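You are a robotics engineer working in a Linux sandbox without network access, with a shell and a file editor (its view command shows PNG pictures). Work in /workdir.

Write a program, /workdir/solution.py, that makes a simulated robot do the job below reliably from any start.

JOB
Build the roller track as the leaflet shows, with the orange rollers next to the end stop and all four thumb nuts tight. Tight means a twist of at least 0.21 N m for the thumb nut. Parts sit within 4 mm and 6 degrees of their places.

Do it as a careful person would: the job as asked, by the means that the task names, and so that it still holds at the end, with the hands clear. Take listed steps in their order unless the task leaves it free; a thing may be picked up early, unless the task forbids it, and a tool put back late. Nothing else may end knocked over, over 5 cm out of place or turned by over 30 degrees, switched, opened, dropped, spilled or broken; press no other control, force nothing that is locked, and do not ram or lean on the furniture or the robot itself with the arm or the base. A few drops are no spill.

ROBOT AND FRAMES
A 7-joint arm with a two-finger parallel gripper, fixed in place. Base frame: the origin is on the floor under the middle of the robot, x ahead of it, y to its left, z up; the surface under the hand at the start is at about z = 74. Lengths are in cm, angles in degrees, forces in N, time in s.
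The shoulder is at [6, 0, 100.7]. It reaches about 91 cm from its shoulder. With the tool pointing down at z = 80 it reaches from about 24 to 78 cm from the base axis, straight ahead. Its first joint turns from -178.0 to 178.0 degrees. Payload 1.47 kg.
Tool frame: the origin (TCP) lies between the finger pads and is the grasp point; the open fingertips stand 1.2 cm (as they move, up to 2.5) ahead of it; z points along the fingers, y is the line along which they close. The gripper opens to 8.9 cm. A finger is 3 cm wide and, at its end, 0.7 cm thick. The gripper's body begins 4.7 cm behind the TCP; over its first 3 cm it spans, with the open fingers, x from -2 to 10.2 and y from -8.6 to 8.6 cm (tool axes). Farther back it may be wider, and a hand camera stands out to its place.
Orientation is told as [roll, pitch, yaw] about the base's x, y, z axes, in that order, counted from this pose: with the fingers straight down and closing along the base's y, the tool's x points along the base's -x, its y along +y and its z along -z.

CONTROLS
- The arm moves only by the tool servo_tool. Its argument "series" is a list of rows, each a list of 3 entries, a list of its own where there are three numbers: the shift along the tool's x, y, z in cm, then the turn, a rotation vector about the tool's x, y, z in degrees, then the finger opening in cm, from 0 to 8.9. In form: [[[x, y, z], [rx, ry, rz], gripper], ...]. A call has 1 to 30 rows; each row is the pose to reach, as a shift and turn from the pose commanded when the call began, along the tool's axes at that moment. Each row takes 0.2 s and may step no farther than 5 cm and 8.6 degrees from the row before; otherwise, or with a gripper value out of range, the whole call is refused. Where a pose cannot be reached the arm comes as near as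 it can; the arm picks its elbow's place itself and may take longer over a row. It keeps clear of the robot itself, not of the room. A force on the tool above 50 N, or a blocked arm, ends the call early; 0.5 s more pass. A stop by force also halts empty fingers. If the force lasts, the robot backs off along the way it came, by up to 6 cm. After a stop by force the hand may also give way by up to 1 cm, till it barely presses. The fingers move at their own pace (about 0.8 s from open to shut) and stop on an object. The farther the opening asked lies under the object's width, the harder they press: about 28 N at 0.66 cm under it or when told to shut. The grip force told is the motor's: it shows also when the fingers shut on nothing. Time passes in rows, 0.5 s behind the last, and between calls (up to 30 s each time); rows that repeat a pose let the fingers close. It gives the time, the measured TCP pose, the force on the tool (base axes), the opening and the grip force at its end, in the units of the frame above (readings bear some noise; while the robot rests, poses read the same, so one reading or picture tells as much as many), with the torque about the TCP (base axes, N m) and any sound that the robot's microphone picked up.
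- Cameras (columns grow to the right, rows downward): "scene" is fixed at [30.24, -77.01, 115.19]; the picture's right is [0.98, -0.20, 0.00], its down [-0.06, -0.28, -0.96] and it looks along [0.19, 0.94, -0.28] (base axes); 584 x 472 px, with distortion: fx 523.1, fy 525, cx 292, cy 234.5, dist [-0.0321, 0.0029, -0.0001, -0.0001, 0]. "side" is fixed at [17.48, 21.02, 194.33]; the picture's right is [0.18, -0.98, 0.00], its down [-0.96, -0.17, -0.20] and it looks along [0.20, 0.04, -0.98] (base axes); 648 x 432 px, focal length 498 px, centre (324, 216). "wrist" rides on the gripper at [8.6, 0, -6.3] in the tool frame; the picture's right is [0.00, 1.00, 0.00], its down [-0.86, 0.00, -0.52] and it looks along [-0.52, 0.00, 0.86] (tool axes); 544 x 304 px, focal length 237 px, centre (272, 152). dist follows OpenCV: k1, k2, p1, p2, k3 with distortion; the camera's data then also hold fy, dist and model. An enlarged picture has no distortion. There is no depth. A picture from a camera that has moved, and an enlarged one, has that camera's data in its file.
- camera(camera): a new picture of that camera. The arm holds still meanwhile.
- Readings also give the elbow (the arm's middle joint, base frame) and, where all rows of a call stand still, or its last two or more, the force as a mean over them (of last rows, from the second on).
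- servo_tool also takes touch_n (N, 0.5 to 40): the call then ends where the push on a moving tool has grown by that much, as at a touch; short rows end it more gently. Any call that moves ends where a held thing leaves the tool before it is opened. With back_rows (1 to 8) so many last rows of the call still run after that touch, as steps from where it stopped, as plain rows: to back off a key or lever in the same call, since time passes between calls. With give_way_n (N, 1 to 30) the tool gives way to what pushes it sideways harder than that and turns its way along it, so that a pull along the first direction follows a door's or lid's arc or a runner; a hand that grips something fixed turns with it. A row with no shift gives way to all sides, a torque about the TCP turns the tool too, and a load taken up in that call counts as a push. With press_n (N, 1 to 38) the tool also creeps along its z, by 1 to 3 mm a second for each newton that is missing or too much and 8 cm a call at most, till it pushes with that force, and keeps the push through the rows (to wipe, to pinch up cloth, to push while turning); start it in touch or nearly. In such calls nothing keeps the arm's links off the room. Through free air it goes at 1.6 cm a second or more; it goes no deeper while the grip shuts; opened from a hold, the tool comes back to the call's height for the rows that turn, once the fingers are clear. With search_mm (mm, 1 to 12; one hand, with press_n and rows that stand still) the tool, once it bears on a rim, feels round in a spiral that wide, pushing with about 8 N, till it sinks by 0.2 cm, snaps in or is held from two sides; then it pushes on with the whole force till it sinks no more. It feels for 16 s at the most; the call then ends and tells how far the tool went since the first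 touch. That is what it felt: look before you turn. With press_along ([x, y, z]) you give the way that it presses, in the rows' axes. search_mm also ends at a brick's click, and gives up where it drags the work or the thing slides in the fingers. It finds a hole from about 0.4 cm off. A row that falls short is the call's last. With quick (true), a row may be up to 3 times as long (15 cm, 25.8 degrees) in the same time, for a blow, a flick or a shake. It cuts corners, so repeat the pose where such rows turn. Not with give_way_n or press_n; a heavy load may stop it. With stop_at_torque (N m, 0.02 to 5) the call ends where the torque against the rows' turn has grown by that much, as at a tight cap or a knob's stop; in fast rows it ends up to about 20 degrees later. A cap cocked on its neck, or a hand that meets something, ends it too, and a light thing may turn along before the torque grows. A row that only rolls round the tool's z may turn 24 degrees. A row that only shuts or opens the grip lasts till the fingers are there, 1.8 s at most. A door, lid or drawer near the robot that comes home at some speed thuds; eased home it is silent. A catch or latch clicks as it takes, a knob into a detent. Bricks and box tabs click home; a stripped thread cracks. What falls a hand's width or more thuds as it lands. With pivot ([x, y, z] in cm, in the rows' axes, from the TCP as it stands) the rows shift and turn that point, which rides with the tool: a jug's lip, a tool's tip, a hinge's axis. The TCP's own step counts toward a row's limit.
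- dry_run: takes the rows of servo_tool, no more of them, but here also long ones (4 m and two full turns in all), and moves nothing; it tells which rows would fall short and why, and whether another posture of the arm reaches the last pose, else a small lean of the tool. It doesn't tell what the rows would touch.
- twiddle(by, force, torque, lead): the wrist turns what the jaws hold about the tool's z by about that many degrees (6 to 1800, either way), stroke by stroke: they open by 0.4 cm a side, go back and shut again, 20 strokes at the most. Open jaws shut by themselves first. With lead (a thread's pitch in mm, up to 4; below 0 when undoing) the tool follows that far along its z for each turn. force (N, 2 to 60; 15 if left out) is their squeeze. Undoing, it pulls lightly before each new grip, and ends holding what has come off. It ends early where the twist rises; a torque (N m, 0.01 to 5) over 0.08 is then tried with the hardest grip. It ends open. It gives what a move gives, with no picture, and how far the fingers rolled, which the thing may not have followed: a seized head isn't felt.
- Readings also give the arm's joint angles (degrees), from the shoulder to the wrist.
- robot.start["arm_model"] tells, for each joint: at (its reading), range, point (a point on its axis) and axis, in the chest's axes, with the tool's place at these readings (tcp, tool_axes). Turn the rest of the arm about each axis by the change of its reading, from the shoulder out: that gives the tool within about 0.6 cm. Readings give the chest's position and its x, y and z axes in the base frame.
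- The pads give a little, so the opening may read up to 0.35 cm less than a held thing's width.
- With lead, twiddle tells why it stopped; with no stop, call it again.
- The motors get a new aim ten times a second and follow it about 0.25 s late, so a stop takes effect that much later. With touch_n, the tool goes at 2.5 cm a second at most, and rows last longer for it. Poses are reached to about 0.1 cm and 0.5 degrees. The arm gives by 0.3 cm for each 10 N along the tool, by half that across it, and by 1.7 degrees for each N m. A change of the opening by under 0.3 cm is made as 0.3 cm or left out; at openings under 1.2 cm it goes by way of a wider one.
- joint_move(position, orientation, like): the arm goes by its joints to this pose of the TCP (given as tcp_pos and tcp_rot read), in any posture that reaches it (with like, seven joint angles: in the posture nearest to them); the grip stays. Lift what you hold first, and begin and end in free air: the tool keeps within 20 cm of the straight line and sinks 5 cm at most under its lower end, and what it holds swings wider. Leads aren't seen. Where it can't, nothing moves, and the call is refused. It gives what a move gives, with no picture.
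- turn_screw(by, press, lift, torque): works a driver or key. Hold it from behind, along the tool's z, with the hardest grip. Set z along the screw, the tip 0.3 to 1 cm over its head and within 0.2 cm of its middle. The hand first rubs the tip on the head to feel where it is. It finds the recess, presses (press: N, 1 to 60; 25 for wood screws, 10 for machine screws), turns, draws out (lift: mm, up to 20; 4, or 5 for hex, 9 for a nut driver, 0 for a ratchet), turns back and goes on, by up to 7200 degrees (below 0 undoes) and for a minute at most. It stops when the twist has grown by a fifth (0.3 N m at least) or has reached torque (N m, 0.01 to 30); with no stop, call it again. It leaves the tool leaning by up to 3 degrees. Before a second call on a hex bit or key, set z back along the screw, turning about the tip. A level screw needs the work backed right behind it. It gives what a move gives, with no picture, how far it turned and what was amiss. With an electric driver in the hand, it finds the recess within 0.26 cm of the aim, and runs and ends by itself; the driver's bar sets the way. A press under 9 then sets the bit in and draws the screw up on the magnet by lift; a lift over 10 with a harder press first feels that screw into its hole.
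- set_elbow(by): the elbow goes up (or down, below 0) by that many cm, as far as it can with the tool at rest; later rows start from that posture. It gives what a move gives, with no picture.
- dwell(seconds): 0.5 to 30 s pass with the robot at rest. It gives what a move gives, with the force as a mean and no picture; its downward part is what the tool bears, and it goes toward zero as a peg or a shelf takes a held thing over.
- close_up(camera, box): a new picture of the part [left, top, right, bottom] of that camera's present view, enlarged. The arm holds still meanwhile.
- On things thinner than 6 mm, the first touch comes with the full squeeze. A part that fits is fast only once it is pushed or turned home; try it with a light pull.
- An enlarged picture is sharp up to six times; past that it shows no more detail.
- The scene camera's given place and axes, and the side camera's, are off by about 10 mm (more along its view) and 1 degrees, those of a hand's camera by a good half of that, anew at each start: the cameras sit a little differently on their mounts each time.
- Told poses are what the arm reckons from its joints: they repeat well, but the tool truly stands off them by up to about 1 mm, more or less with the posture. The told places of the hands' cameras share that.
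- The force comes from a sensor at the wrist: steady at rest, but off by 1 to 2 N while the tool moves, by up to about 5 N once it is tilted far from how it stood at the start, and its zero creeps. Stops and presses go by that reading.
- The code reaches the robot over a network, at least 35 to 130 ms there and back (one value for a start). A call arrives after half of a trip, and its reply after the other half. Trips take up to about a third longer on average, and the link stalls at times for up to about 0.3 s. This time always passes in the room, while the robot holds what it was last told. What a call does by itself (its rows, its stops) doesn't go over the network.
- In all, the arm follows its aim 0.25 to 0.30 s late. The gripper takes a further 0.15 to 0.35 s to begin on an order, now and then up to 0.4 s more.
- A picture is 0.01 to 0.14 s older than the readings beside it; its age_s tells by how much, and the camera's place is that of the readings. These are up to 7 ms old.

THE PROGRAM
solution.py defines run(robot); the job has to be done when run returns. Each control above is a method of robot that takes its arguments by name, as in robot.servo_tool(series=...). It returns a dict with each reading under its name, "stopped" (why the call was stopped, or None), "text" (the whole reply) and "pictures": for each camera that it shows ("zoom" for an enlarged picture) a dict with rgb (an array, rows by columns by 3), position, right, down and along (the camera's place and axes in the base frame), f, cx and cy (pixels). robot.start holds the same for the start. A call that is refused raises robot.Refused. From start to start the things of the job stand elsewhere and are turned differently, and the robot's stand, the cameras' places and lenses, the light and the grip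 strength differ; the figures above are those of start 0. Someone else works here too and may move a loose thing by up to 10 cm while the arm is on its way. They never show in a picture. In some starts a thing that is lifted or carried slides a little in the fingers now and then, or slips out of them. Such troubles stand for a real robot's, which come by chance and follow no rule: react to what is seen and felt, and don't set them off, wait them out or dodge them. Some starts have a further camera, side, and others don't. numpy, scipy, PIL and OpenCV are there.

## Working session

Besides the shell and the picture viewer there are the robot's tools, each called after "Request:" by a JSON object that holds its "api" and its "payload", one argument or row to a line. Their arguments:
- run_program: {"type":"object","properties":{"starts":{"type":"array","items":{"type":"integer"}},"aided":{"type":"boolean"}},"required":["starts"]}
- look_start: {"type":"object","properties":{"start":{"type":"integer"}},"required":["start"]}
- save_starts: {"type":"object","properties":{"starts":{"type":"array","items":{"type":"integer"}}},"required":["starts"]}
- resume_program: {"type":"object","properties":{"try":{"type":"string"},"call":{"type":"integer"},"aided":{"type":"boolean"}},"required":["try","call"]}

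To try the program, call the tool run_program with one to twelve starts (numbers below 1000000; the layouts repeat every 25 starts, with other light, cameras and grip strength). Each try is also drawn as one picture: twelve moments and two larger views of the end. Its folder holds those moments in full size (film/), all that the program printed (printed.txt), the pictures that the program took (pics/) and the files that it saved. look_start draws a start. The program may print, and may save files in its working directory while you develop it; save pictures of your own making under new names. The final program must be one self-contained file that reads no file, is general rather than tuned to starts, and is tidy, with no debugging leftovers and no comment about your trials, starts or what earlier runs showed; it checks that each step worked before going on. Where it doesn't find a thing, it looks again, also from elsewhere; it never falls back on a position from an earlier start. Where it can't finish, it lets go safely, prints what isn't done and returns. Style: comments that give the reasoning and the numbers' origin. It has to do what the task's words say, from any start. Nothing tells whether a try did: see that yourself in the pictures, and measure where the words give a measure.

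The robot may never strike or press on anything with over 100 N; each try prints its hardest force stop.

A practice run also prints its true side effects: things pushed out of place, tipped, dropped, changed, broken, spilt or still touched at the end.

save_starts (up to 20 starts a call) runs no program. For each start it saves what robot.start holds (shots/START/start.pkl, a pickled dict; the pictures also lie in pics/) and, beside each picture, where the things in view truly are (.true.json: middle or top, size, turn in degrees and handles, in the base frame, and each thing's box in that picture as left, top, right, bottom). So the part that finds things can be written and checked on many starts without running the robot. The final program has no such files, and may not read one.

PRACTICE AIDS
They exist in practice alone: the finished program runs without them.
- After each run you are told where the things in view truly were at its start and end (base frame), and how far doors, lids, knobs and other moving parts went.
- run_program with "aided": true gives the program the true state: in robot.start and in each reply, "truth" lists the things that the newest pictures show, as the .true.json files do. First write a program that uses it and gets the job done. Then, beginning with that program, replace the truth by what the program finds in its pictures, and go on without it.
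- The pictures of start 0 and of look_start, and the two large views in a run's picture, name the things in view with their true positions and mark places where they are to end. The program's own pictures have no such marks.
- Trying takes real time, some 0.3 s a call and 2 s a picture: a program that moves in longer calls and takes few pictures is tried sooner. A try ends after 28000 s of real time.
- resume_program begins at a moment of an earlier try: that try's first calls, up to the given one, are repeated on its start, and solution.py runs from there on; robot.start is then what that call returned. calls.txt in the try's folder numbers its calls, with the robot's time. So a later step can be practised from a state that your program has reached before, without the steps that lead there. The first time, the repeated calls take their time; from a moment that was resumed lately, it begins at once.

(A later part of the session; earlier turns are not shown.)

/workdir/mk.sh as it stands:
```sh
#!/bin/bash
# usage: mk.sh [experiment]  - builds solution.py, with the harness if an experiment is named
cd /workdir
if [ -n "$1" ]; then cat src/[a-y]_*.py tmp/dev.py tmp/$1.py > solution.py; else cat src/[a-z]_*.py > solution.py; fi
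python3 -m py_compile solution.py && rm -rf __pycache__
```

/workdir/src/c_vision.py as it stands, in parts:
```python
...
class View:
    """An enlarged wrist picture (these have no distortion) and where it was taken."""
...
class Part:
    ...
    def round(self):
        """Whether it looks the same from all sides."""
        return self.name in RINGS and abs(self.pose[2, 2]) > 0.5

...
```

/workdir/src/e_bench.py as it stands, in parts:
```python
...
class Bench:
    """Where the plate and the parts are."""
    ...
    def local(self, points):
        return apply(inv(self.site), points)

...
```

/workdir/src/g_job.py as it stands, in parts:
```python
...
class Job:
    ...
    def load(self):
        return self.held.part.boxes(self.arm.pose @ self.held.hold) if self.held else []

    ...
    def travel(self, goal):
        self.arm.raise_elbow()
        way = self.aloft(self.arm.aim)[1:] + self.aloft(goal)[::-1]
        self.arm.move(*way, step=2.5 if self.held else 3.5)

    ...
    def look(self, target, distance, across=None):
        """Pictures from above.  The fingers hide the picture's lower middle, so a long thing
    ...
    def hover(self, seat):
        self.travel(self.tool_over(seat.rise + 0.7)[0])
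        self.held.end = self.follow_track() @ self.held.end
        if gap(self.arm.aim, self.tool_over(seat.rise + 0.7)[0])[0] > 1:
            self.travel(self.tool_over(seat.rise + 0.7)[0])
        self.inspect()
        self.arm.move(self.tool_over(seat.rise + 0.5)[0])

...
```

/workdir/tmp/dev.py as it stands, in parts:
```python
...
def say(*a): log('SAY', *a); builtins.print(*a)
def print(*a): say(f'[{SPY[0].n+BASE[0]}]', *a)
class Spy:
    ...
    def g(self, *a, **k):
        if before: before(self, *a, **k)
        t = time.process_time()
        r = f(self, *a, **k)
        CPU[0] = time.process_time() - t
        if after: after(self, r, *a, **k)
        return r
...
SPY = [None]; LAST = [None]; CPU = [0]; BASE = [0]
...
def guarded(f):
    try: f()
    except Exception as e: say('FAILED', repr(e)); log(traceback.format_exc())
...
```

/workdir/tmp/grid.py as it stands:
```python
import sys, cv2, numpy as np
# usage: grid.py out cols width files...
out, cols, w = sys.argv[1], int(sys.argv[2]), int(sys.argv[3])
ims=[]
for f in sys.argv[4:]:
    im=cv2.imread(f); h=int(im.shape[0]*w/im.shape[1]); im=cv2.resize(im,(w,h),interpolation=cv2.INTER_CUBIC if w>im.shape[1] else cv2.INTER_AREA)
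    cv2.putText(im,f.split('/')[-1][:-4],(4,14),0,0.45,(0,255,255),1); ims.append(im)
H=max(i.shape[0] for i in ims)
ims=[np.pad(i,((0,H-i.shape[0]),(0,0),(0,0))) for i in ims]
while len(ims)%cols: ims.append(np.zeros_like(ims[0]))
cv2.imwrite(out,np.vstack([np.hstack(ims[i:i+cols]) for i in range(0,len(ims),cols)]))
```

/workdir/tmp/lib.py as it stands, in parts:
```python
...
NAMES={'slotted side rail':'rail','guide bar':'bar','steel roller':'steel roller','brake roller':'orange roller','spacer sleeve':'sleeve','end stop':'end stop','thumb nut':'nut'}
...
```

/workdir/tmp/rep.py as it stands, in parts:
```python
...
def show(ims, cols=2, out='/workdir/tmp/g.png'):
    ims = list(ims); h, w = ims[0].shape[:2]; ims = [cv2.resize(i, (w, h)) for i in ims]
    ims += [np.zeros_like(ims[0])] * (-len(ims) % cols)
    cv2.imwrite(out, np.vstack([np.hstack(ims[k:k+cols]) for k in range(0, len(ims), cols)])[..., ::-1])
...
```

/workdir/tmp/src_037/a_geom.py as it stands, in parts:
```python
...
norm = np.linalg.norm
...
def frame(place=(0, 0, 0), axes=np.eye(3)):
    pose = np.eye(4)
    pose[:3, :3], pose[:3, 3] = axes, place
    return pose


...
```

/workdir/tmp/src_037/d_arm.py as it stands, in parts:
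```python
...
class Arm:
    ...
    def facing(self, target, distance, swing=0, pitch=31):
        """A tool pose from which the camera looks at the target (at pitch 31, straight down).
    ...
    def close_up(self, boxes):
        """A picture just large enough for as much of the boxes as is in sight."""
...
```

Request:
{"api": "run_program", "payload": {
  "starts": [77,80,82,83,85],
  "aided": true
}}

```text
start 77: the program ran to its end; ended at 1099 s after 522 calls; force stops 0; side effects: none; picture: runs/040_start77/film.png
truly, at the start (base frame, cm): slotted side rail middle [63.1, 14.5, 75.8], turned 179.0 degrees; guide bar middle [62.5, 25.2, 74.8], turned 0.0 degrees; slotted side rail middle [63.3, 19.2, 75.8], turned 0.0 degrees; guide bar middle [58.5, 38.4, 74.8], turned 146.0 degrees; steel roller middle [49.4, -44.7, 76.2], turned 0.0 degrees; steel roller middle [60.2, -45.5, 76.2], turned 0.0 degrees; steel roller middle [65.6, -45.8, 76.2], turned 0.0 degrees; steel roller middle [76.4, -46.5, 76.2], turned 0.0 degrees; brake roller middle [54.8, -45.1, 76.2], turned 0.0 degrees; brake roller middle [71.0, -46.2, 76.2], turned 0.0 degrees; spacer sleeve middle [50.9, 7.5, 75.5], turned -76.0 degrees; spacer sleeve middle [42.7, -10.1, 75.5], turned 160.0 degrees; spacer sleeve middle [51.3, -26.2, 75.5], turned 17.0 degrees; spacer sleeve middle [54.9, -8.9, 75.5], turned 0.0 degrees; end stop middle [50.0, -31.8, 77.1], turned -91.0 degrees; thumb nut middle [53.4, -1.2, 74.8], turned -147.0 degrees
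truly, at the end (base frame, cm): slotted side rail middle [77.1, -9.0, 76.6], turned 90.0 degrees; guide bar middle [62.5, 25.2, 74.8], turned 0.0 degrees; slotted side rail middle [60.0, -9.0, 76.6], turned -90.0 degrees; guide bar middle [58.5, 38.4, 74.8], turned 146.0 degrees; steel roller middle [68.6, 2.6, 77.5], turned -90.0 degrees; steel roller middle [68.5, -2.1, 77.5], turned -90.0 degrees; steel roller middle [68.6, -6.7, 77.5], turned 90.0 degrees; steel roller middle [68.5, -11.3, 77.5], turned -90.0 degrees; brake roller middle [68.5, -15.9, 77.5], turned -90.0 degrees; brake roller middle [68.5, -20.5, 77.5], turned -90.0 degrees; spacer sleeve middle [50.9, 7.5, 75.5], turned -76.0 degrees; spacer sleeve middle [42.7, -10.1, 75.5], turned 160.0 degrees; spacer sleeve middle [51.3, -26.2, 75.5], turned 17.0 degrees; spacer sleeve middle [54.9, -8.9, 75.5], turned 0.0 degrees; end stop middle [50.0, -31.8, 77.1], turned -91.0 degrees; thumb nut middle [53.4, -1.2, 74.8], turned -147.0 degrees
DROP steel roller 0.87 [-11.55  -0.06   5.63]
[126] Trouble: dropped
DROP steel roller 0.64 [-2.12 -0.95 11.81]
[142] Trouble: dropped
FALLEN steel roller [4.37 0.24 1.38] [  -0.12    0.36 -130.34] TRUE[-0.02 -0.08  0.06] yaw-131.0 tilt90 cpu63
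DROP steel roller 0.81 [-2.24 -0.04  7.73]
[217] Trouble: dropped
FALLEN steel roller [-2.43  0.1   2.77] [-0.34  0.3  90.04] TRUE[ 0.01 -0.09 -0.03] yaw90.0 tilt90 cpu66
DROP steel roller 0.83 [ 2.3  -0.07  7.67]
[294] Trouble: dropped
FALLEN steel roller [4.97 0.   3.92] [  -1.69   -1.4  -102.57] TRUE[ 0.01 -0.08 -0.08] yaw-104.0 tilt92 cpu70
DROP orange roller 0.77 [ 6.85 -0.02  9.73]
[371] Trouble: dropped
FALLEN orange roller [ 8.15 -0.71  4.59] [  -2.17   -1.81 -100.35] TRUE[-0.08 -0.1  -0.06] yaw-105.0 tilt93 cpu63
DROP orange roller 0.71 [11.51  0.13 11.91]
[452] Trouble: dropped
FALLEN orange roller [17.03  0.11  2.51] [ -13.49   -8.49 -114.87] TRUE[ 0.01 -0.13 -0.17] yaw-134.0 tilt104 cpu70
ALL IN

start 80: the program ran to its end; ended at 648 s after 305 calls; force stops 0; side effects: none; picture: runs/040_start80/film.png
truly, at the start (base frame, cm): slotted side rail middle [63.1, 14.7, 75.8], turned 178.0 degrees; guide bar middle [62.5, 40.1, 74.8], turned 172.0 degrees; slotted side rail middle [55.8, 20.2, 75.8], turned 1.0 degrees; guide bar middle [72.6, 29.0, 74.8], turned 0.0 degrees; steel roller middle [51.3, -37.6, 76.2], turned 0.0 degrees; steel roller middle [62.0, -39.0, 76.2], turned 0.0 degrees; steel roller middle [67.4, -39.7, 76.2], turned 0.0 degrees; steel roller middle [78.1, -41.2, 76.2], turned 0.0 degrees; brake roller middle [56.7, -38.3, 76.2], turned 0.0 degrees; brake roller middle [72.7, -40.5, 76.2], turned 0.0 degrees; spacer sleeve middle [51.4, 32.5, 75.5], turned 109.0 degrees; spacer sleeve middle [48.9, 8.5, 75.5], turned -21.0 degrees; spacer sleeve middle [42.7, -38.5, 75.5], turned 176.0 degrees; spacer sleeve middle [40.6, -19.0, 75.5], turned 94.0 degrees; end stop middle [45.5, -23.5, 77.1], turned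 0.0 degrees; thumb nut middle [42.2, 9.6, 74.8], turned -162.0 degrees
truly, at the end (base frame, cm): slotted side rail middle [63.4, 17.9, 75.0], turned 177.0 degrees; guide bar middle [62.5, 40.1, 74.8], turned 172.0 degrees; slotted side rail middle [72.0, -9.0, 76.6], turned -90.0 degrees; guide bar middle [72.6, 29.0, 74.8], turned 0.0 degrees; steel roller middle [51.3, -37.6, 76.2], turned 0.0 degrees; steel roller middle [62.0, -39.0, 76.2], turned 0.0 degrees; steel roller middle [67.4, -39.7, 76.2], turned 0.0 degrees; steel roller middle [78.1, -41.2, 76.2], turned 0.0 degrees; brake roller middle [56.7, -38.3, 76.2], turned 0.0 degrees; brake roller middle [72.7, -40.5, 76.2], turned 0.0 degrees; spacer sleeve middle [51.4, 32.5, 75.5], turned 109.0 degrees; spacer sleeve middle [48.9, 8.5, 75.5], turned -21.0 degrees; spacer sleeve middle [42.7, -38.5, 75.5], turned 176.0 degrees; spacer sleeve middle [40.6, -19.0, 75.5], turned 94.0 degrees; end stop middle [45.5, -23.5, 77.1], turned 0.0 degrees; thumb nut middle [42.2, 9.6, 74.8], turned -162.0 degrees
[99] ['heard: thud']
[99] Trouble: stopped in row 8: the held thing left the tool; the commanded pose is now the measured one
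FALLEN none cpu161
[139] Trouble: the rail is not where it was
FALLEN none cpu160
[178] Trouble: the rail is not where it was
FALLEN none cpu163
[220] Trouble: the rail is not where it was
FALLEN none cpu171
[262] Trouble: the rail is not where it was
FALLEN none cpu154
[304] Trouble: the rail is not where it was
FAILED Trouble('six tries at one step have failed')

start 82: the program ran to its end; ended at 1099 s after 590 calls; force stops 0; side effects: none; picture: runs/040_start82/film.png
truly, at the start (base frame, cm): slotted side rail middle [18.0, 66.9, 75.8], turned 48.0 degrees; guide bar middle [25.6, 51.6, 74.8], turned 38.0 degrees; slotted side rail middle [27.2, 43.2, 75.8], turned 47.0 degrees; guide bar middle [25.7, 62.9, 74.8], turned 45.0 degrees; steel roller middle [67.8, -11.0, 76.2], turned 0.0 degrees; steel roller middle [72.7, -1.4, 76.2], turned 0.0 degrees; steel roller middle [75.2, 3.4, 76.2], turned 0.0 degrees; steel roller middle [80.2, 13.0, 76.2], turned 0.0 degrees; brake roller middle [70.3, -6.2, 76.2], turned 0.0 degrees; brake roller middle [77.7, 8.2, 76.2], turned 0.0 degrees; spacer sleeve middle [45.5, 14.6, 75.5], turned -28.0 degrees; spacer sleeve middle [29.5, 28.9, 75.5], turned -52.0 degrees; spacer sleeve middle [40.4, 21.6, 75.5], turned -167.0 degrees; spacer sleeve middle [64.0, 14.5, 75.5], turned -33.0 degrees; end stop middle [50.8, 5.0, 77.1], turned 63.0 degrees; thumb nut middle [28.7, 35.1, 74.8], turned -144.0 degrees
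truly, at the end (base frame, cm): slotted side rail middle [45.2, 25.4, 76.6], turned -45.0 degrees; guide bar middle [25.6, 51.6, 74.8], turned 38.0 degrees; slotted side rail middle [57.3, 37.5, 76.6], turned -45.0 degrees; guide bar middle [25.7, 62.9, 74.8], turned 45.0 degrees; steel roller middle [43.2, 39.6, 77.5], turned -45.0 degrees; steel roller middle [46.4, 36.3, 77.5], turned -45.0 degrees; steel roller middle [49.6, 33.0, 77.5], turned 135.0 degrees; steel roller middle [52.9, 29.8, 77.5], turned 135.0 degrees; brake roller middle [56.0, 26.5, 77.5], turned -44.0 degrees; brake roller middle [59.5, 23.3, 77.5], turned -45.0 degrees; spacer sleeve middle [45.5, 14.6, 75.5], turned -28.0 degrees; spacer sleeve middle [29.5, 28.9, 75.5], turned -52.0 degrees; spacer sleeve middle [40.4, 21.6, 75.5], turned -167.0 degrees; spacer sleeve middle [64.0, 14.5, 75.5], turned -33.0 degrees; end stop middle [50.8, 5.0, 77.1], turned 63.0 degrees; thumb nut middle [28.7, 35.1, 74.8], turned -144.0 degrees
DROP steel roller 0.76 [-11.43   0.16  11.98]
[132] Trouble: dropped
FALLEN steel roller [-4.05 -1.56  3.41] [-11.89  14.45  76.77] TRUE[-0.    0.05 -0.04] yaw-89.0 tilt106 cpu60
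DROP steel roller 0.55 [ 5.04 -2.15 11.93]
[214] Trouble: dropped
FALLEN steel roller [11.51 -0.76  1.35] [   0.52    0.61 -145.36] TRUE[0.02 0.08 0.12] yaw-100.0 tilt90 cpu61
DROP steel roller 0.38 [17.17 -1.51 11.93]
[295] Trouble: dropped
DROP steel roller 0.33 [21.38  1.35 11.9 ]
[372] Trouble: dropped
[444] ['heard: thud']
DROP orange roller 0.40 [22.41 -6.17 11.84]
[445] Trouble: dropped
DROP orange roller 0.68 [11.53 -0.06 11.94]
[521] Trouble: dropped
FALLEN orange roller [16.32 -0.46  2.53] [-8.21 11.79 68.96] TRUE[ 0.11  0.07 -0.07] yaw-79.0 tilt105 cpu65
ALL IN

start 83: the program ran to its end; ended at 1555 s after 664 calls; force stops 0; side effects: track roller3 is still touched; picture: runs/040_start83/film.png
truly, at the start (base frame, cm): slotted side rail middle [58.9, 24.7, 75.8], turned 178.0 degrees; guide bar middle [64.2, 35.4, 74.8], turned 1.0 degrees; slotted side rail middle [68.5, 29.6, 75.8], turned 2.0 degrees; guide bar middle [57.9, 40.7, 74.8], turned 1.0 degrees; steel roller middle [53.2, -33.7, 76.2], turned 180.0 degrees; steel roller middle [63.8, -35.7, 76.2], turned 180.0 degrees; steel roller middle [69.1, -36.7, 76.2], turned 180.0 degrees; steel roller middle [79.7, -38.7, 76.2], turned 180.0 degrees; brake roller middle [58.5, -34.7, 76.2], turned 180.0 degrees; brake roller middle [74.4, -37.7, 76.2], turned 180.0 degrees; spacer sleeve middle [47.3, 46.3, 75.5], turned 41.0 degrees; spacer sleeve middle [49.6, -2.7, 75.5], turned 48.0 degrees; spacer sleeve middle [45.2, -11.2, 75.5], turned 55.0 degrees; spacer sleeve middle [55.3, -20.1, 75.5], turned -76.0 degrees; end stop middle [41.1, -26.4, 77.1], turned 147.0 degrees; thumb nut middle [39.8, 19.1, 74.8], turned -79.0 degrees
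truly, at the end (base frame, cm): slotted side rail middle [72.0, 0.9, 76.6], turned -90.0 degrees; guide bar middle [64.2, 35.4, 74.8], turned 1.0 degrees; slotted side rail middle [54.9, 1.1, 76.6], turned 90.0 degrees; guide bar middle [57.9, 40.7, 74.8], turned 1.0 degrees; steel roller middle [59.5, 5.2, 78.6], turned 81.0 degrees; steel roller middle [63.6, 12.5, 77.5], turned -90.0 degrees; steel roller middle [63.5, 7.9, 77.5], turned -91.0 degrees; steel roller middle [57.0, 0.9, 111.3], turned -88.0 degrees; brake roller middle [58.5, -34.7, 76.2], turned 169.0 degrees; brake roller middle [74.4, -37.7, 76.2], turned -107.0 degrees; spacer sleeve middle [47.3, 46.3, 75.5], turned 41.0 degrees; spacer sleeve middle [49.6, -2.7, 75.5], turned 48.0 degrees; spacer sleeve middle [45.2, -11.2, 75.5], turned 55.0 degrees; spacer sleeve middle [58.1, -25.4, 75.5], turned -114.0 degrees; end stop middle [41.1, -26.4, 77.1], turned 147.0 degrees; thumb nut middle [39.8, 19.1, 74.8], turned -79.0 degrees
DROP steel roller 0.76 [-11.55  -0.02  11.98]
[119] Trouble: dropped
FALLEN none cpu59
DROP steel roller 0.83 [-6.86  0.06  7.63]
[197] Trouble: dropped
FALLEN steel roller [-6.29  0.23  4.12] [  -0.16   -0.31 -106.92] TRUE[-0.03 -0.03 -0.17] yaw-107.0 tilt90 cpu61
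[245] Trouble: stopped in row 9: the force on the tool changed by as much as was asked; the commanded pose now lies on the row's line, as far along as the tool got
[256] Trouble: stopped in row 10: the force on the tool changed by as much as was asked; the commanded pose now lies on the row's line, as far along as the tool got
[267] Trouble: stopped in row 10: the force on the tool changed by as much as was asked; the commanded pose now lies on the row's line, as far along as the tool got
[278] Trouble: stopped in row 6: the force on the tool changed by as much as was asked; the commanded pose now lies on the row's line, as far along as the tool got
[309] Trouble: the steel roller is not where it was
FALLEN none cpu70
DROP steel roller 0.44 [12.99 -4.24 11.92]
[380] Trouble: dropped
FALLEN none cpu71
[444] Trouble: the steel roller does not go in
FALLEN none cpu57
[507] Trouble: the steel roller does not go in
FALLEN none cpu65
[596] Trouble: the steel roller is not in its place
FALLEN steel roller [-1.23 -0.56  4.18] [-6.45  5.97 96.09] TRUE[-0.03  0.04 -0.23] yaw-86.0 tilt98 cpu54
[663] Trouble: the steel roller does not go in
FAILED Trouble('six tries at one step have failed')

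start 85: the program ran to its end; ended at 471 s after 238 calls; force stops 0; side effects: none; picture: runs/040_start85/film.png
truly, at the start (base frame, cm): slotted side rail middle [56.8, 26.7, 75.8], turned 1.0 degrees; guide bar middle [52.5, 40.2, 74.8], turned 0.0 degrees; slotted side rail middle [56.9, 33.9, 75.8], turned -7.0 degrees; guide bar middle [49.1, 54.6, 74.8], turned 39.0 degrees; steel roller middle [37.0, -30.4, 76.2], turned 0.0 degrees; steel roller middle [47.8, -29.2, 76.2], turned 0.0 degrees; steel roller middle [53.1, -28.6, 76.2], turned 0.0 degrees; steel roller middle [63.9, -27.4, 76.2], turned 0.0 degrees; brake roller middle [42.4, -29.8, 76.2], turned 0.0 degrees; brake roller middle [58.5, -28.0, 76.2], turned 0.0 degrees; spacer sleeve middle [40.6, 9.4, 75.5], turned -91.0 degrees; spacer sleeve middle [34.6, 7.1, 75.5], turned -53.0 degrees; spacer sleeve middle [52.8, -15.5, 75.5], turned 125.0 degrees; spacer sleeve middle [40.6, 4.3, 75.5], turned 139.0 degrees; end stop middle [42.4, -10.2, 77.1], turned -154.0 degrees; thumb nut middle [35.7, 27.5, 74.8], turned 156.0 degrees
truly, at the end (base frame, cm): slotted side rail middle [67.0, 6.0, 76.6], turned 90.0 degrees; guide bar middle [52.5, 40.2, 74.8], turned 0.0 degrees; slotted side rail middle [49.9, 6.0, 76.6], turned 90.0 degrees; guide bar middle [49.1, 54.6, 74.8], turned 39.0 degrees; steel roller middle [58.3, 17.5, 77.5], turned -90.0 degrees; steel roller middle [50.6, -16.4, 76.5], turned 142.0 degrees; steel roller middle [53.1, -28.7, 76.2], turned 5.0 degrees; steel roller middle [63.9, -27.4, 76.2], turned -143.0 degrees; brake roller middle [42.4, -29.8, 76.2], turned -143.0 degrees; brake roller middle [58.5, -28.0, 76.2], turned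 -173.0 degrees; spacer sleeve middle [40.6, 9.4, 75.5], turned -91.0 degrees; spacer sleeve middle [34.6, 7.1, 75.5], turned -53.0 degrees; spacer sleeve middle [54.4, -13.8, 75.5], turned 119.0 degrees; spacer sleeve middle [40.6, 4.3, 75.5], turned 139.0 degrees; end stop middle [42.0, -10.4, 77.1], turned -159.0 degrees; thumb nut middle [35.7, 27.5, 74.8], turned 156.0 degrees
DROP steel roller 0.91 [-11.5    0.07   5.68]
[132] Trouble: dropped
DROP steel roller 0.39 [14.14 -5.39 11.9 ]
[150] Trouble: dropped
[195] Trouble: the steel roller is no longer where it was
[205] Trouble: the steel roller is no longer where it was
[217] Trouble: the steel roller is no longer where it was
[227] Trouble: the steel roller is no longer where it was
[237] Trouble: the steel roller is no longer where it was
FAILED Trouble('six tries at one step have failed')
```

```bash
cd /workdir && python3 - <<'E'
import cv2,numpy as np
ims=[cv2.imread(f'runs/040_start{s}/film.png')[620:980,640:] for s in (80,83,85)]
ims.append(cv2.resize(cv2.imread(sorted(__import__('glob').glob('runs/040_start85/ov_*hover.jpg'))[-1]),(640,360)))
cv2.imwrite('tmp/g.png',np.vstack([np.hstack(ims[:2]),np.hstack(ims[2:])]))
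E
grep -n 'SAY\|PLAN\|MEASURE\|RECOG' runs/040_start85/log.txt | tail -24 | cut -c1-150 | head -12; ls runs/040_start83/fallen* runs/040_start80/state*
```

```text
118:SAY DROP steel roller 0.39 [14.14 -5.39 11.9 ]
119:SAY [150] Trouble: dropped
133:RECOGNISE 19 cpu21.0
138:RECOGNISE 19 cpu4.0
139:PLAN steel roller at [22.4  -7.7   1.35] p-5 tip[-2.06  0.   -0.73] r0/0 sw-18/-14 o3.9000000000000004 cpu0.9
142:MEASURE steel roller loose [-0.83 -0.06  0.  ] [ 0.    0.   -0.05] q0.48 TRUE[-0.18 -0.04  0.37] yaw142.0 tilt81
143:SAY [195] Trouble: the steel roller is no longer where it was
149:RECOGNISE 19 cpu3.8
150:PLAN steel roller at [22.39 -7.71  1.35] p-0 tip[ 0.    0.   -0.87] r20/0 sw-17/-14 o3.9000000000000004 cpu2.1
153:MEASURE steel roller loose [0.08 0.1  0.  ] [ 0.    0.   -0.48] q0.33 TRUE[-0.18 -0.05  0.37] yaw142.0 tilt81
154:SAY [205] Trouble: the steel roller is no longer where it was
162:RECOGNISE 19 cpu3.3
runs/040_start80/state_139.pkl
runs/040_start80/state_178.pkl
runs/040_start80/state_220.pkl
runs/040_start80/state_262.pkl
runs/040_start80/state_304.pkl
runs/040_start80/state_62.pkl
runs/040_start80/state_85.pkl
runs/040_start83/fallen_164.pkl
runs/040_start83/fallen_236.pkl
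runs/040_start83/fallen_348.pkl
runs/040_start83/fallen_421.pkl
runs/040_start83/fallen_487.pkl
runs/040_start83/fallen_554.pkl
runs/040_start83/fallen_637.pkl
```

View /workdir/tmp/g.png

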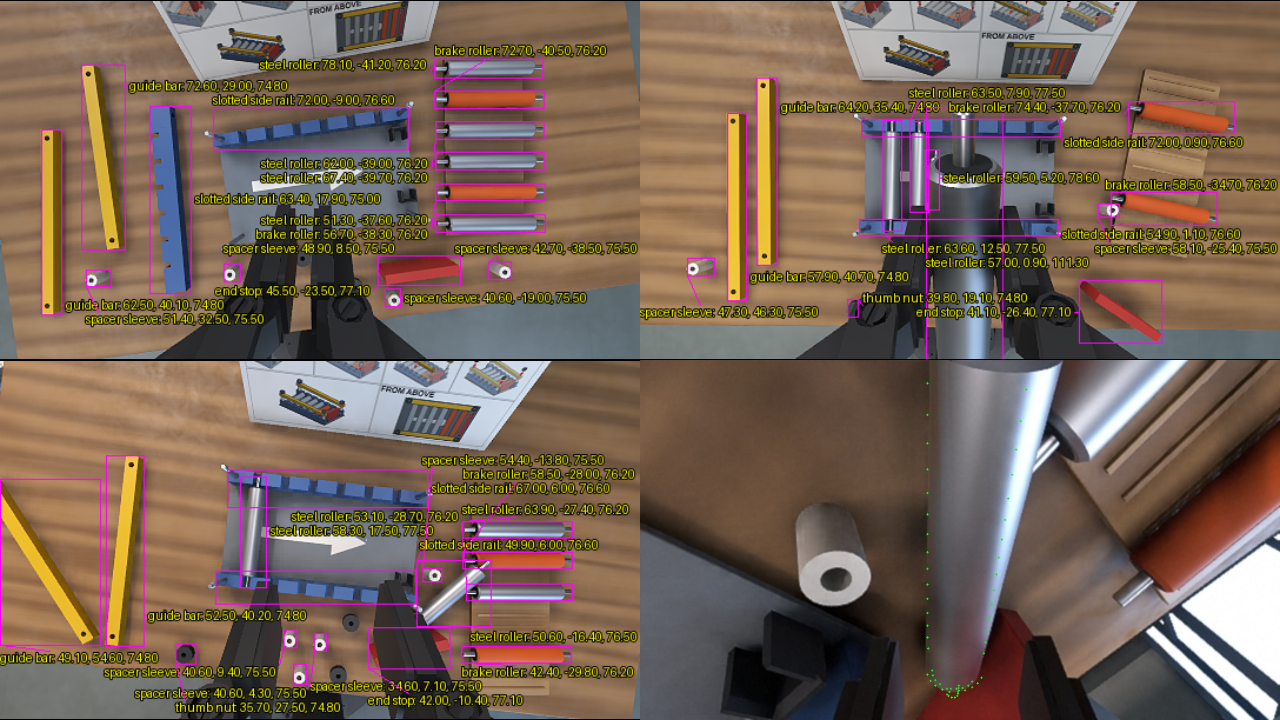

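```bash
cd /workdir && cat tmp/lib.py | head -20; cat > tmp/fal.py <<'E'
exec(open('/workdir/tmp/rep.py').read())
def loadf(f):
    name, place, vs, parts, plate, site, leaflet, grooves, level, truth = pickle.load(open(f,'rb'))
    b = Bench(None); b.plate, b.site, b.leaflet, b.grooves, b.level = plate, site, leaflet, grooves, level
    for p in parts: b.parts.append(Part(p['name'], p['pose'])); b.parts[-1].__dict__.update(p)
    views=[]
    for d in vs: v = View.__new__(View); v.__dict__.update(d); views.append(v)
    T=[t for t in truth if NAMES.get(t['name'])==name and all(norm(np.array(t['centre'])-p.place)>0.7 for p in b.parts)]
    return b,name,place,views,T
E
python3 - <<'E'
exec(open('/workdir/tmp/fal.py').read())
ims=[]
for f in sorted(glob.glob('runs/040_start83/fallen_*.pkl')):
    b,name,place,views,T=loadf(f)
    print(f,b.local(place).round(1),[(b.local(t['centre']).round(1),t['yaw'],t['tilt']) for t in T])
    if any(k in f for k in ('164','348','421')): ims+=[v.rgb.astype(np.uint8) for v in views]
print(ims[0].shape)
show([cv2.resize(i,(520,290)) for i in ims],3)
E
```

```text
import pickle,sys,time,glob,json,os
sys.path.insert(0,'/workdir/tmp'); from show import grid
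for f in sorted(glob.glob('/workdir/src/[a-y]_*.py')): exec(open(f).read())
np.set_printoptions(suppress=True,precision=2,linewidth=170)
def unpack(d):
    v=View.__new__(View); v.__dict__.update(d); v.rgb=v.rgb.astype(np.float32); return v
NAMES={'slotted side rail':'rail','guide bar':'bar','steel roller':'steel roller','brake roller':'orange roller','spacer sleeve':'sleeve','end stop':'end stop','thumb nut':'nut'}
class Fake:
    def __init__(s,i): s.start=pickle.load(open(f'/workdir/shots/{i}/start.pkl','rb'))
def survey(i):
    f=sorted(glob.glob(f'/workdir/runs/*_start{i}/survey.pkl'))[-1]
    s=pickle.load(open(f,'rb')); s['views']=[unpack(d) for d in s['views']]; return s
runs/040_start83/fallen_164.pkl [-11.5  -0.    2.7] [(array([-3.6, -1.7,  3.3]), 84.0, 106)]
runs/040_start83/fallen_236.pkl [-6.9  0.1  2.7] [(array([-3.6, -1.7,  3.3]), 85.0, 106), (array([-6.3,  0.2,  4. ]), -107.0, 90)]
runs/040_start83/fallen_348.pkl [-15.1   0.3   2.7] [(array([-1.7, -1.8,  3.2]), 80.0, 105)]
runs/040_start83/fallen_421.pkl [13.  -4.2  2.7] [(array([-1.7, -1.8,  3.2]), 80.0, 105)]
runs/040_start83/fallen_487.pkl [19.4 -6.1  2.7] [(array([-1.9, -2.3,  3.3]), 78.0, 106)]
runs/040_start83/fallen_554.pkl [19.1 -6.2  2.7] [(array([-1.8, -3.1,  3.4]), 75.0, 107)]
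runs/040_start83/fallen_637.pkl [-2.3  0.   2.7] [(array([-4.3, -4.4,  3.8]), 78.0, 111), (array([-1.3, -0.6,  4. ]), -86.0, 98)]
(304, 544, 3)
```

View /workdir/tmp/g.png

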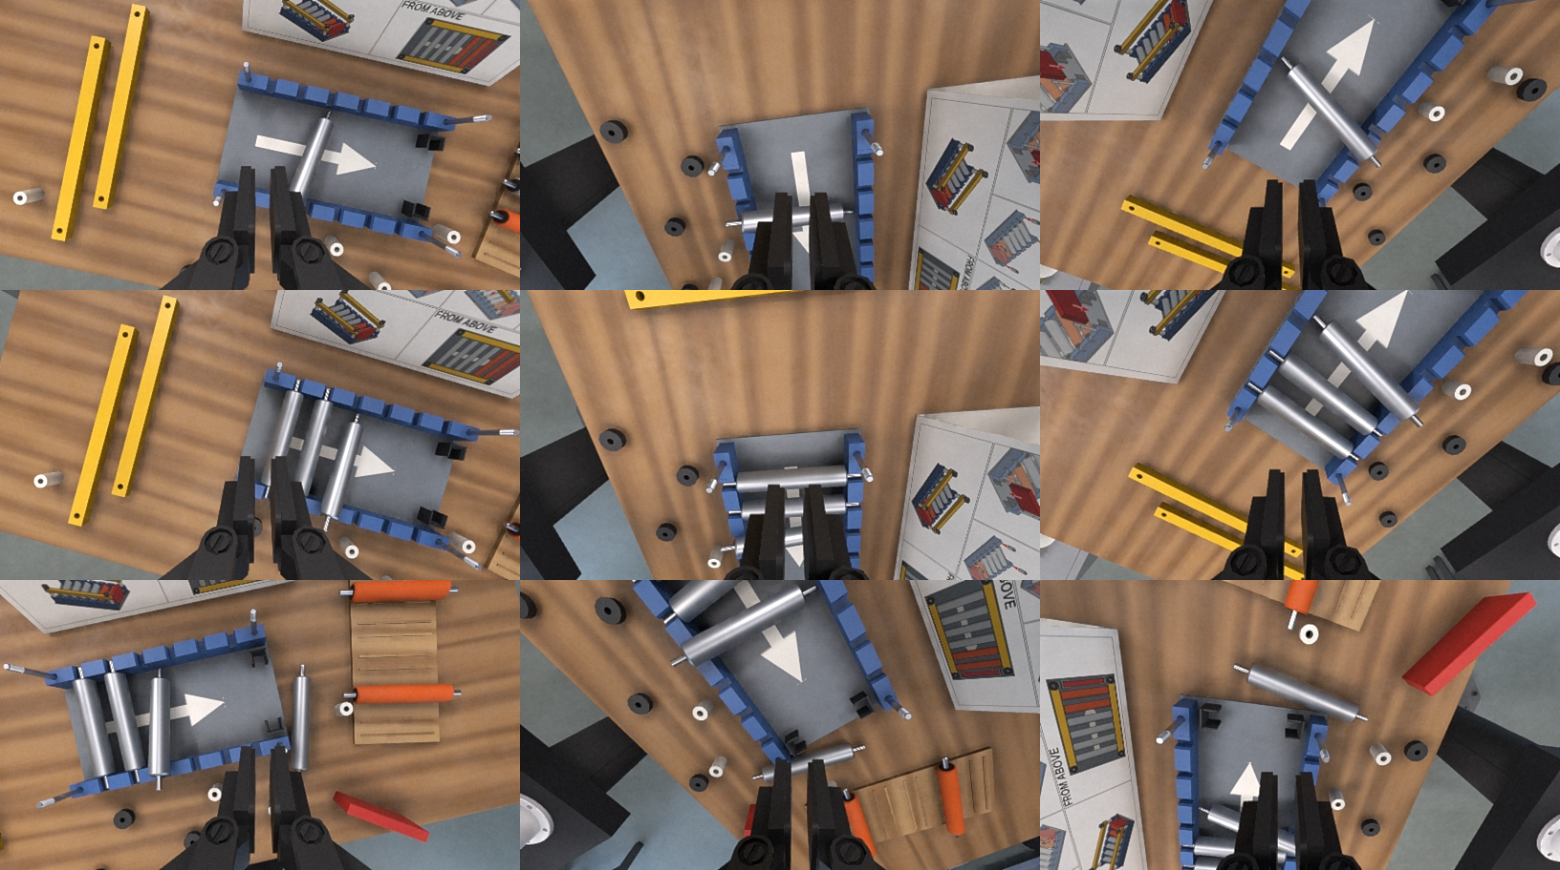

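```bash
cd /workdir && cat > tmp/x5.py <<'E'
def run(robot):
    job = load(robot, '/workdir/runs/040_start80/state_139.pkl')
    arm, bench = job.arm, job.bench
    def go():
        c = np.array([63.4, 17.9, 76.0]); arm.opening = 4.5
        for k, (d, sw, p) in enumerate(((16, 90, 31), (16, -90, 10))):
            job.travel(arm.facing(c, d, sw, p))
            v = arm.close_up([(frame(c), np.array([3.5, 2, 1]))]); cv2.imwrite(f'slot{k}.png', v.rgb[..., ::-1])
            pickle.dump(v.__dict__, open(f'slot{k}.pkl', 'wb'))
        say([t for t in SPY[0].truth if 'rail' in t['name']])
        views = job.look(c, 35, X); pickle.dump([v.__dict__ for v in views], open('look.pkl', 'wb'))
    guarded(go)
E
./mk.sh x5
```

```text
(no output)
```

Request:
{"api": "resume_program", "payload": {
  "try": "040_start80",
  "call": 139,
  "aided": true
}}

```text
start 80: the program ran to its end; ended at 264 s after 13 calls; force stops 0; side effects: none; picture: runs/041_start80/film.png
truly, at the start (base frame, cm): slotted side rail middle [63.1, 14.7, 75.8], turned 178.0 degrees; guide bar middle [62.5, 40.1, 74.8], turned 172.0 degrees; slotted side rail middle [55.8, 20.2, 75.8], turned 1.0 degrees; guide bar middle [72.6, 29.0, 74.8], turned 0.0 degrees; steel roller middle [51.3, -37.6, 76.2], turned 0.0 degrees; steel roller middle [62.0, -39.0, 76.2], turned 0.0 degrees; steel roller middle [67.4, -39.7, 76.2], turned 0.0 degrees; steel roller middle [78.1, -41.2, 76.2], turned 0.0 degrees; brake roller middle [56.7, -38.3, 76.2], turned 0.0 degrees; brake roller middle [72.7, -40.5, 76.2], turned 0.0 degrees; spacer sleeve middle [51.4, 32.5, 75.5], turned 109.0 degrees; spacer sleeve middle [48.9, 8.5, 75.5], turned -21.0 degrees; spacer sleeve middle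 [42.7, -38.5, 75.5], turned 176.0 degrees; spacer sleeve middle [40.6, -19.0, 75.5], turned 94.0 degrees; end stop middle [45.5, -23.5, 77.1], turned 0.0 degrees; thumb nut middle [42.2, 9.6, 74.8], turned -162.0 degrees
truly, at the end (base frame, cm): slotted side rail middle [63.4, 17.9, 75.0], turned 177.0 degrees; guide bar middle [62.5, 40.1, 74.8], turned 172.0 degrees; slotted side rail middle [72.0, -9.0, 76.6], turned -90.0 degrees; guide bar middle [72.6, 29.0, 74.8], turned 0.0 degrees; steel roller middle [51.3, -37.6, 76.2], turned 0.0 degrees; steel roller middle [62.0, -39.0, 76.2], turned 0.0 degrees; steel roller middle [67.4, -39.7, 76.2], turned 0.0 degrees; steel roller middle [78.1, -41.2, 76.2], turned 0.0 degrees; brake roller middle [56.7, -38.3, 76.2], turned 0.0 degrees; brake roller middle [72.7, -40.5, 76.2], turned 0.0 degrees; spacer sleeve middle [51.4, 32.5, 75.5], turned 109.0 degrees; spacer sleeve middle [48.9, 8.5, 75.5], turned -21.0 degrees; spacer sleeve middle [42.7, -38.5, 75.5], turned 176.0 degrees; spacer sleeve middle [40.6, -19.0, 75.5], turned 94.0 degrees; end stop middle [45.5, -23.5, 77.1], turned 0.0 degrees; thumb nut middle [42.2, 9.6, 74.8], turned -162.0 degrees
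[ WARN:0@85.164] global loadsave.cpp:1063 imwrite_ Unsupported depth image for selected encoder is fallbacked to CV_8U.
[{'name': 'slotted side rail', 'centre': [63.4, 17.9, 75.0], 'size': [33.0, 2.0, 3.6], 'yaw': 177.0, 'tilt': 90, 'foot_top_z': [74.0, 76.0]}, {'name': 'slotted side rail', 'centre': [72.0, -9.0, 76.6], 'size': [33.0, 2.0, 3.6], 'yaw': -90.0, 'tilt': 0, 'foot_top_z': [74.8, 78.4]}]
```

```bash
cd /workdir && python3 tmp/grid.py tmp/g.png 2 780 runs/041_start80/slot0.png runs/041_start80/slot1.png
```

```text
(no output)
```

View /workdir/tmp/g.png

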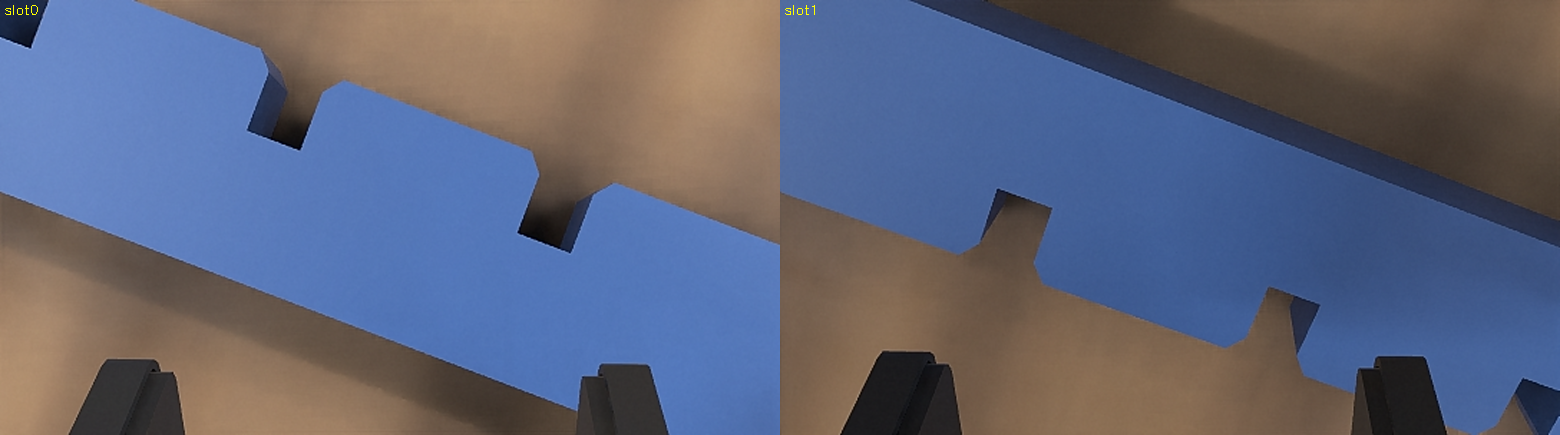

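```bash
cd /workdir; ls; wc -l src/*.py; cat mk.sh; ls tmp | head -100
```

```text
mk.sh
pics
runs
shots
solution.py
src
start0
tmp
  127 src/a_geom.py
  188 src/b_parts.py
  317 src/c_vision.py
  195 src/d_arm.py
  202 src/e_bench.py
  208 src/f_plan.py
  435 src/g_job.py
    4 src/z_main.py
 1676 total
#!/bin/bash
# usage: mk.sh [experiment]  - builds solution.py, with the harness if an experiment is named
cd /workdir
if [ -n "$1" ]; then cat src/[a-y]_*.py tmp/dev.py tmp/$1.py > solution.py; else cat src/[a-z]_*.py > solution.py; fi
python3 -m py_compile solution.py && rm -rf __pycache__
ba.py
ba2.py
ba_lin.py
col.py
dev.py
e1.py
e2.py
e3.py
e4.py
e5.py
e_job0.py
ed.py
fal.py
g.png
g2.png
grid.py
inj.py
lib.py
m_scene.png
m_side.png
m_wrist.png
mont.py
o1.txt
o2.txt
p.sh
parts0.pkl
parts1.pkl
parts10.pkl
parts11.pkl
parts2.pkl
parts3.pkl
parts4.pkl
parts5.pkl
parts6.pkl
parts7.pkl
parts8.pkl
parts9.pkl
rect.py
rect2.py
rep.py
show.py
src_030
src_033
src_037
sum.py
t1.py
t10.py
t11.py
t12.py
t13.py
t14.py
t2.py
t20.py
t21.py
t22.py
t23.py
t24.py
t25.py
t26.py
t27.py
t28.py
t29.py
t3.py
t30.py
t31.py
t32.py
t33.py
t34.py
t35.py
t36.py
t37.py
t38.py
t39.py
t4.py
t40.py
t41.py
t42.py
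t43.py
t44.py
t45.py
t46.py
t47.py
t48.py
t5.py
t6.py
t7.py
t8.py
t9.py
tr.py
v0.py
vis0.py
x0.py
x1.py
x2.py
x3.py
x4.py
x5.npy
x5.py
x6.py
x7.py
```

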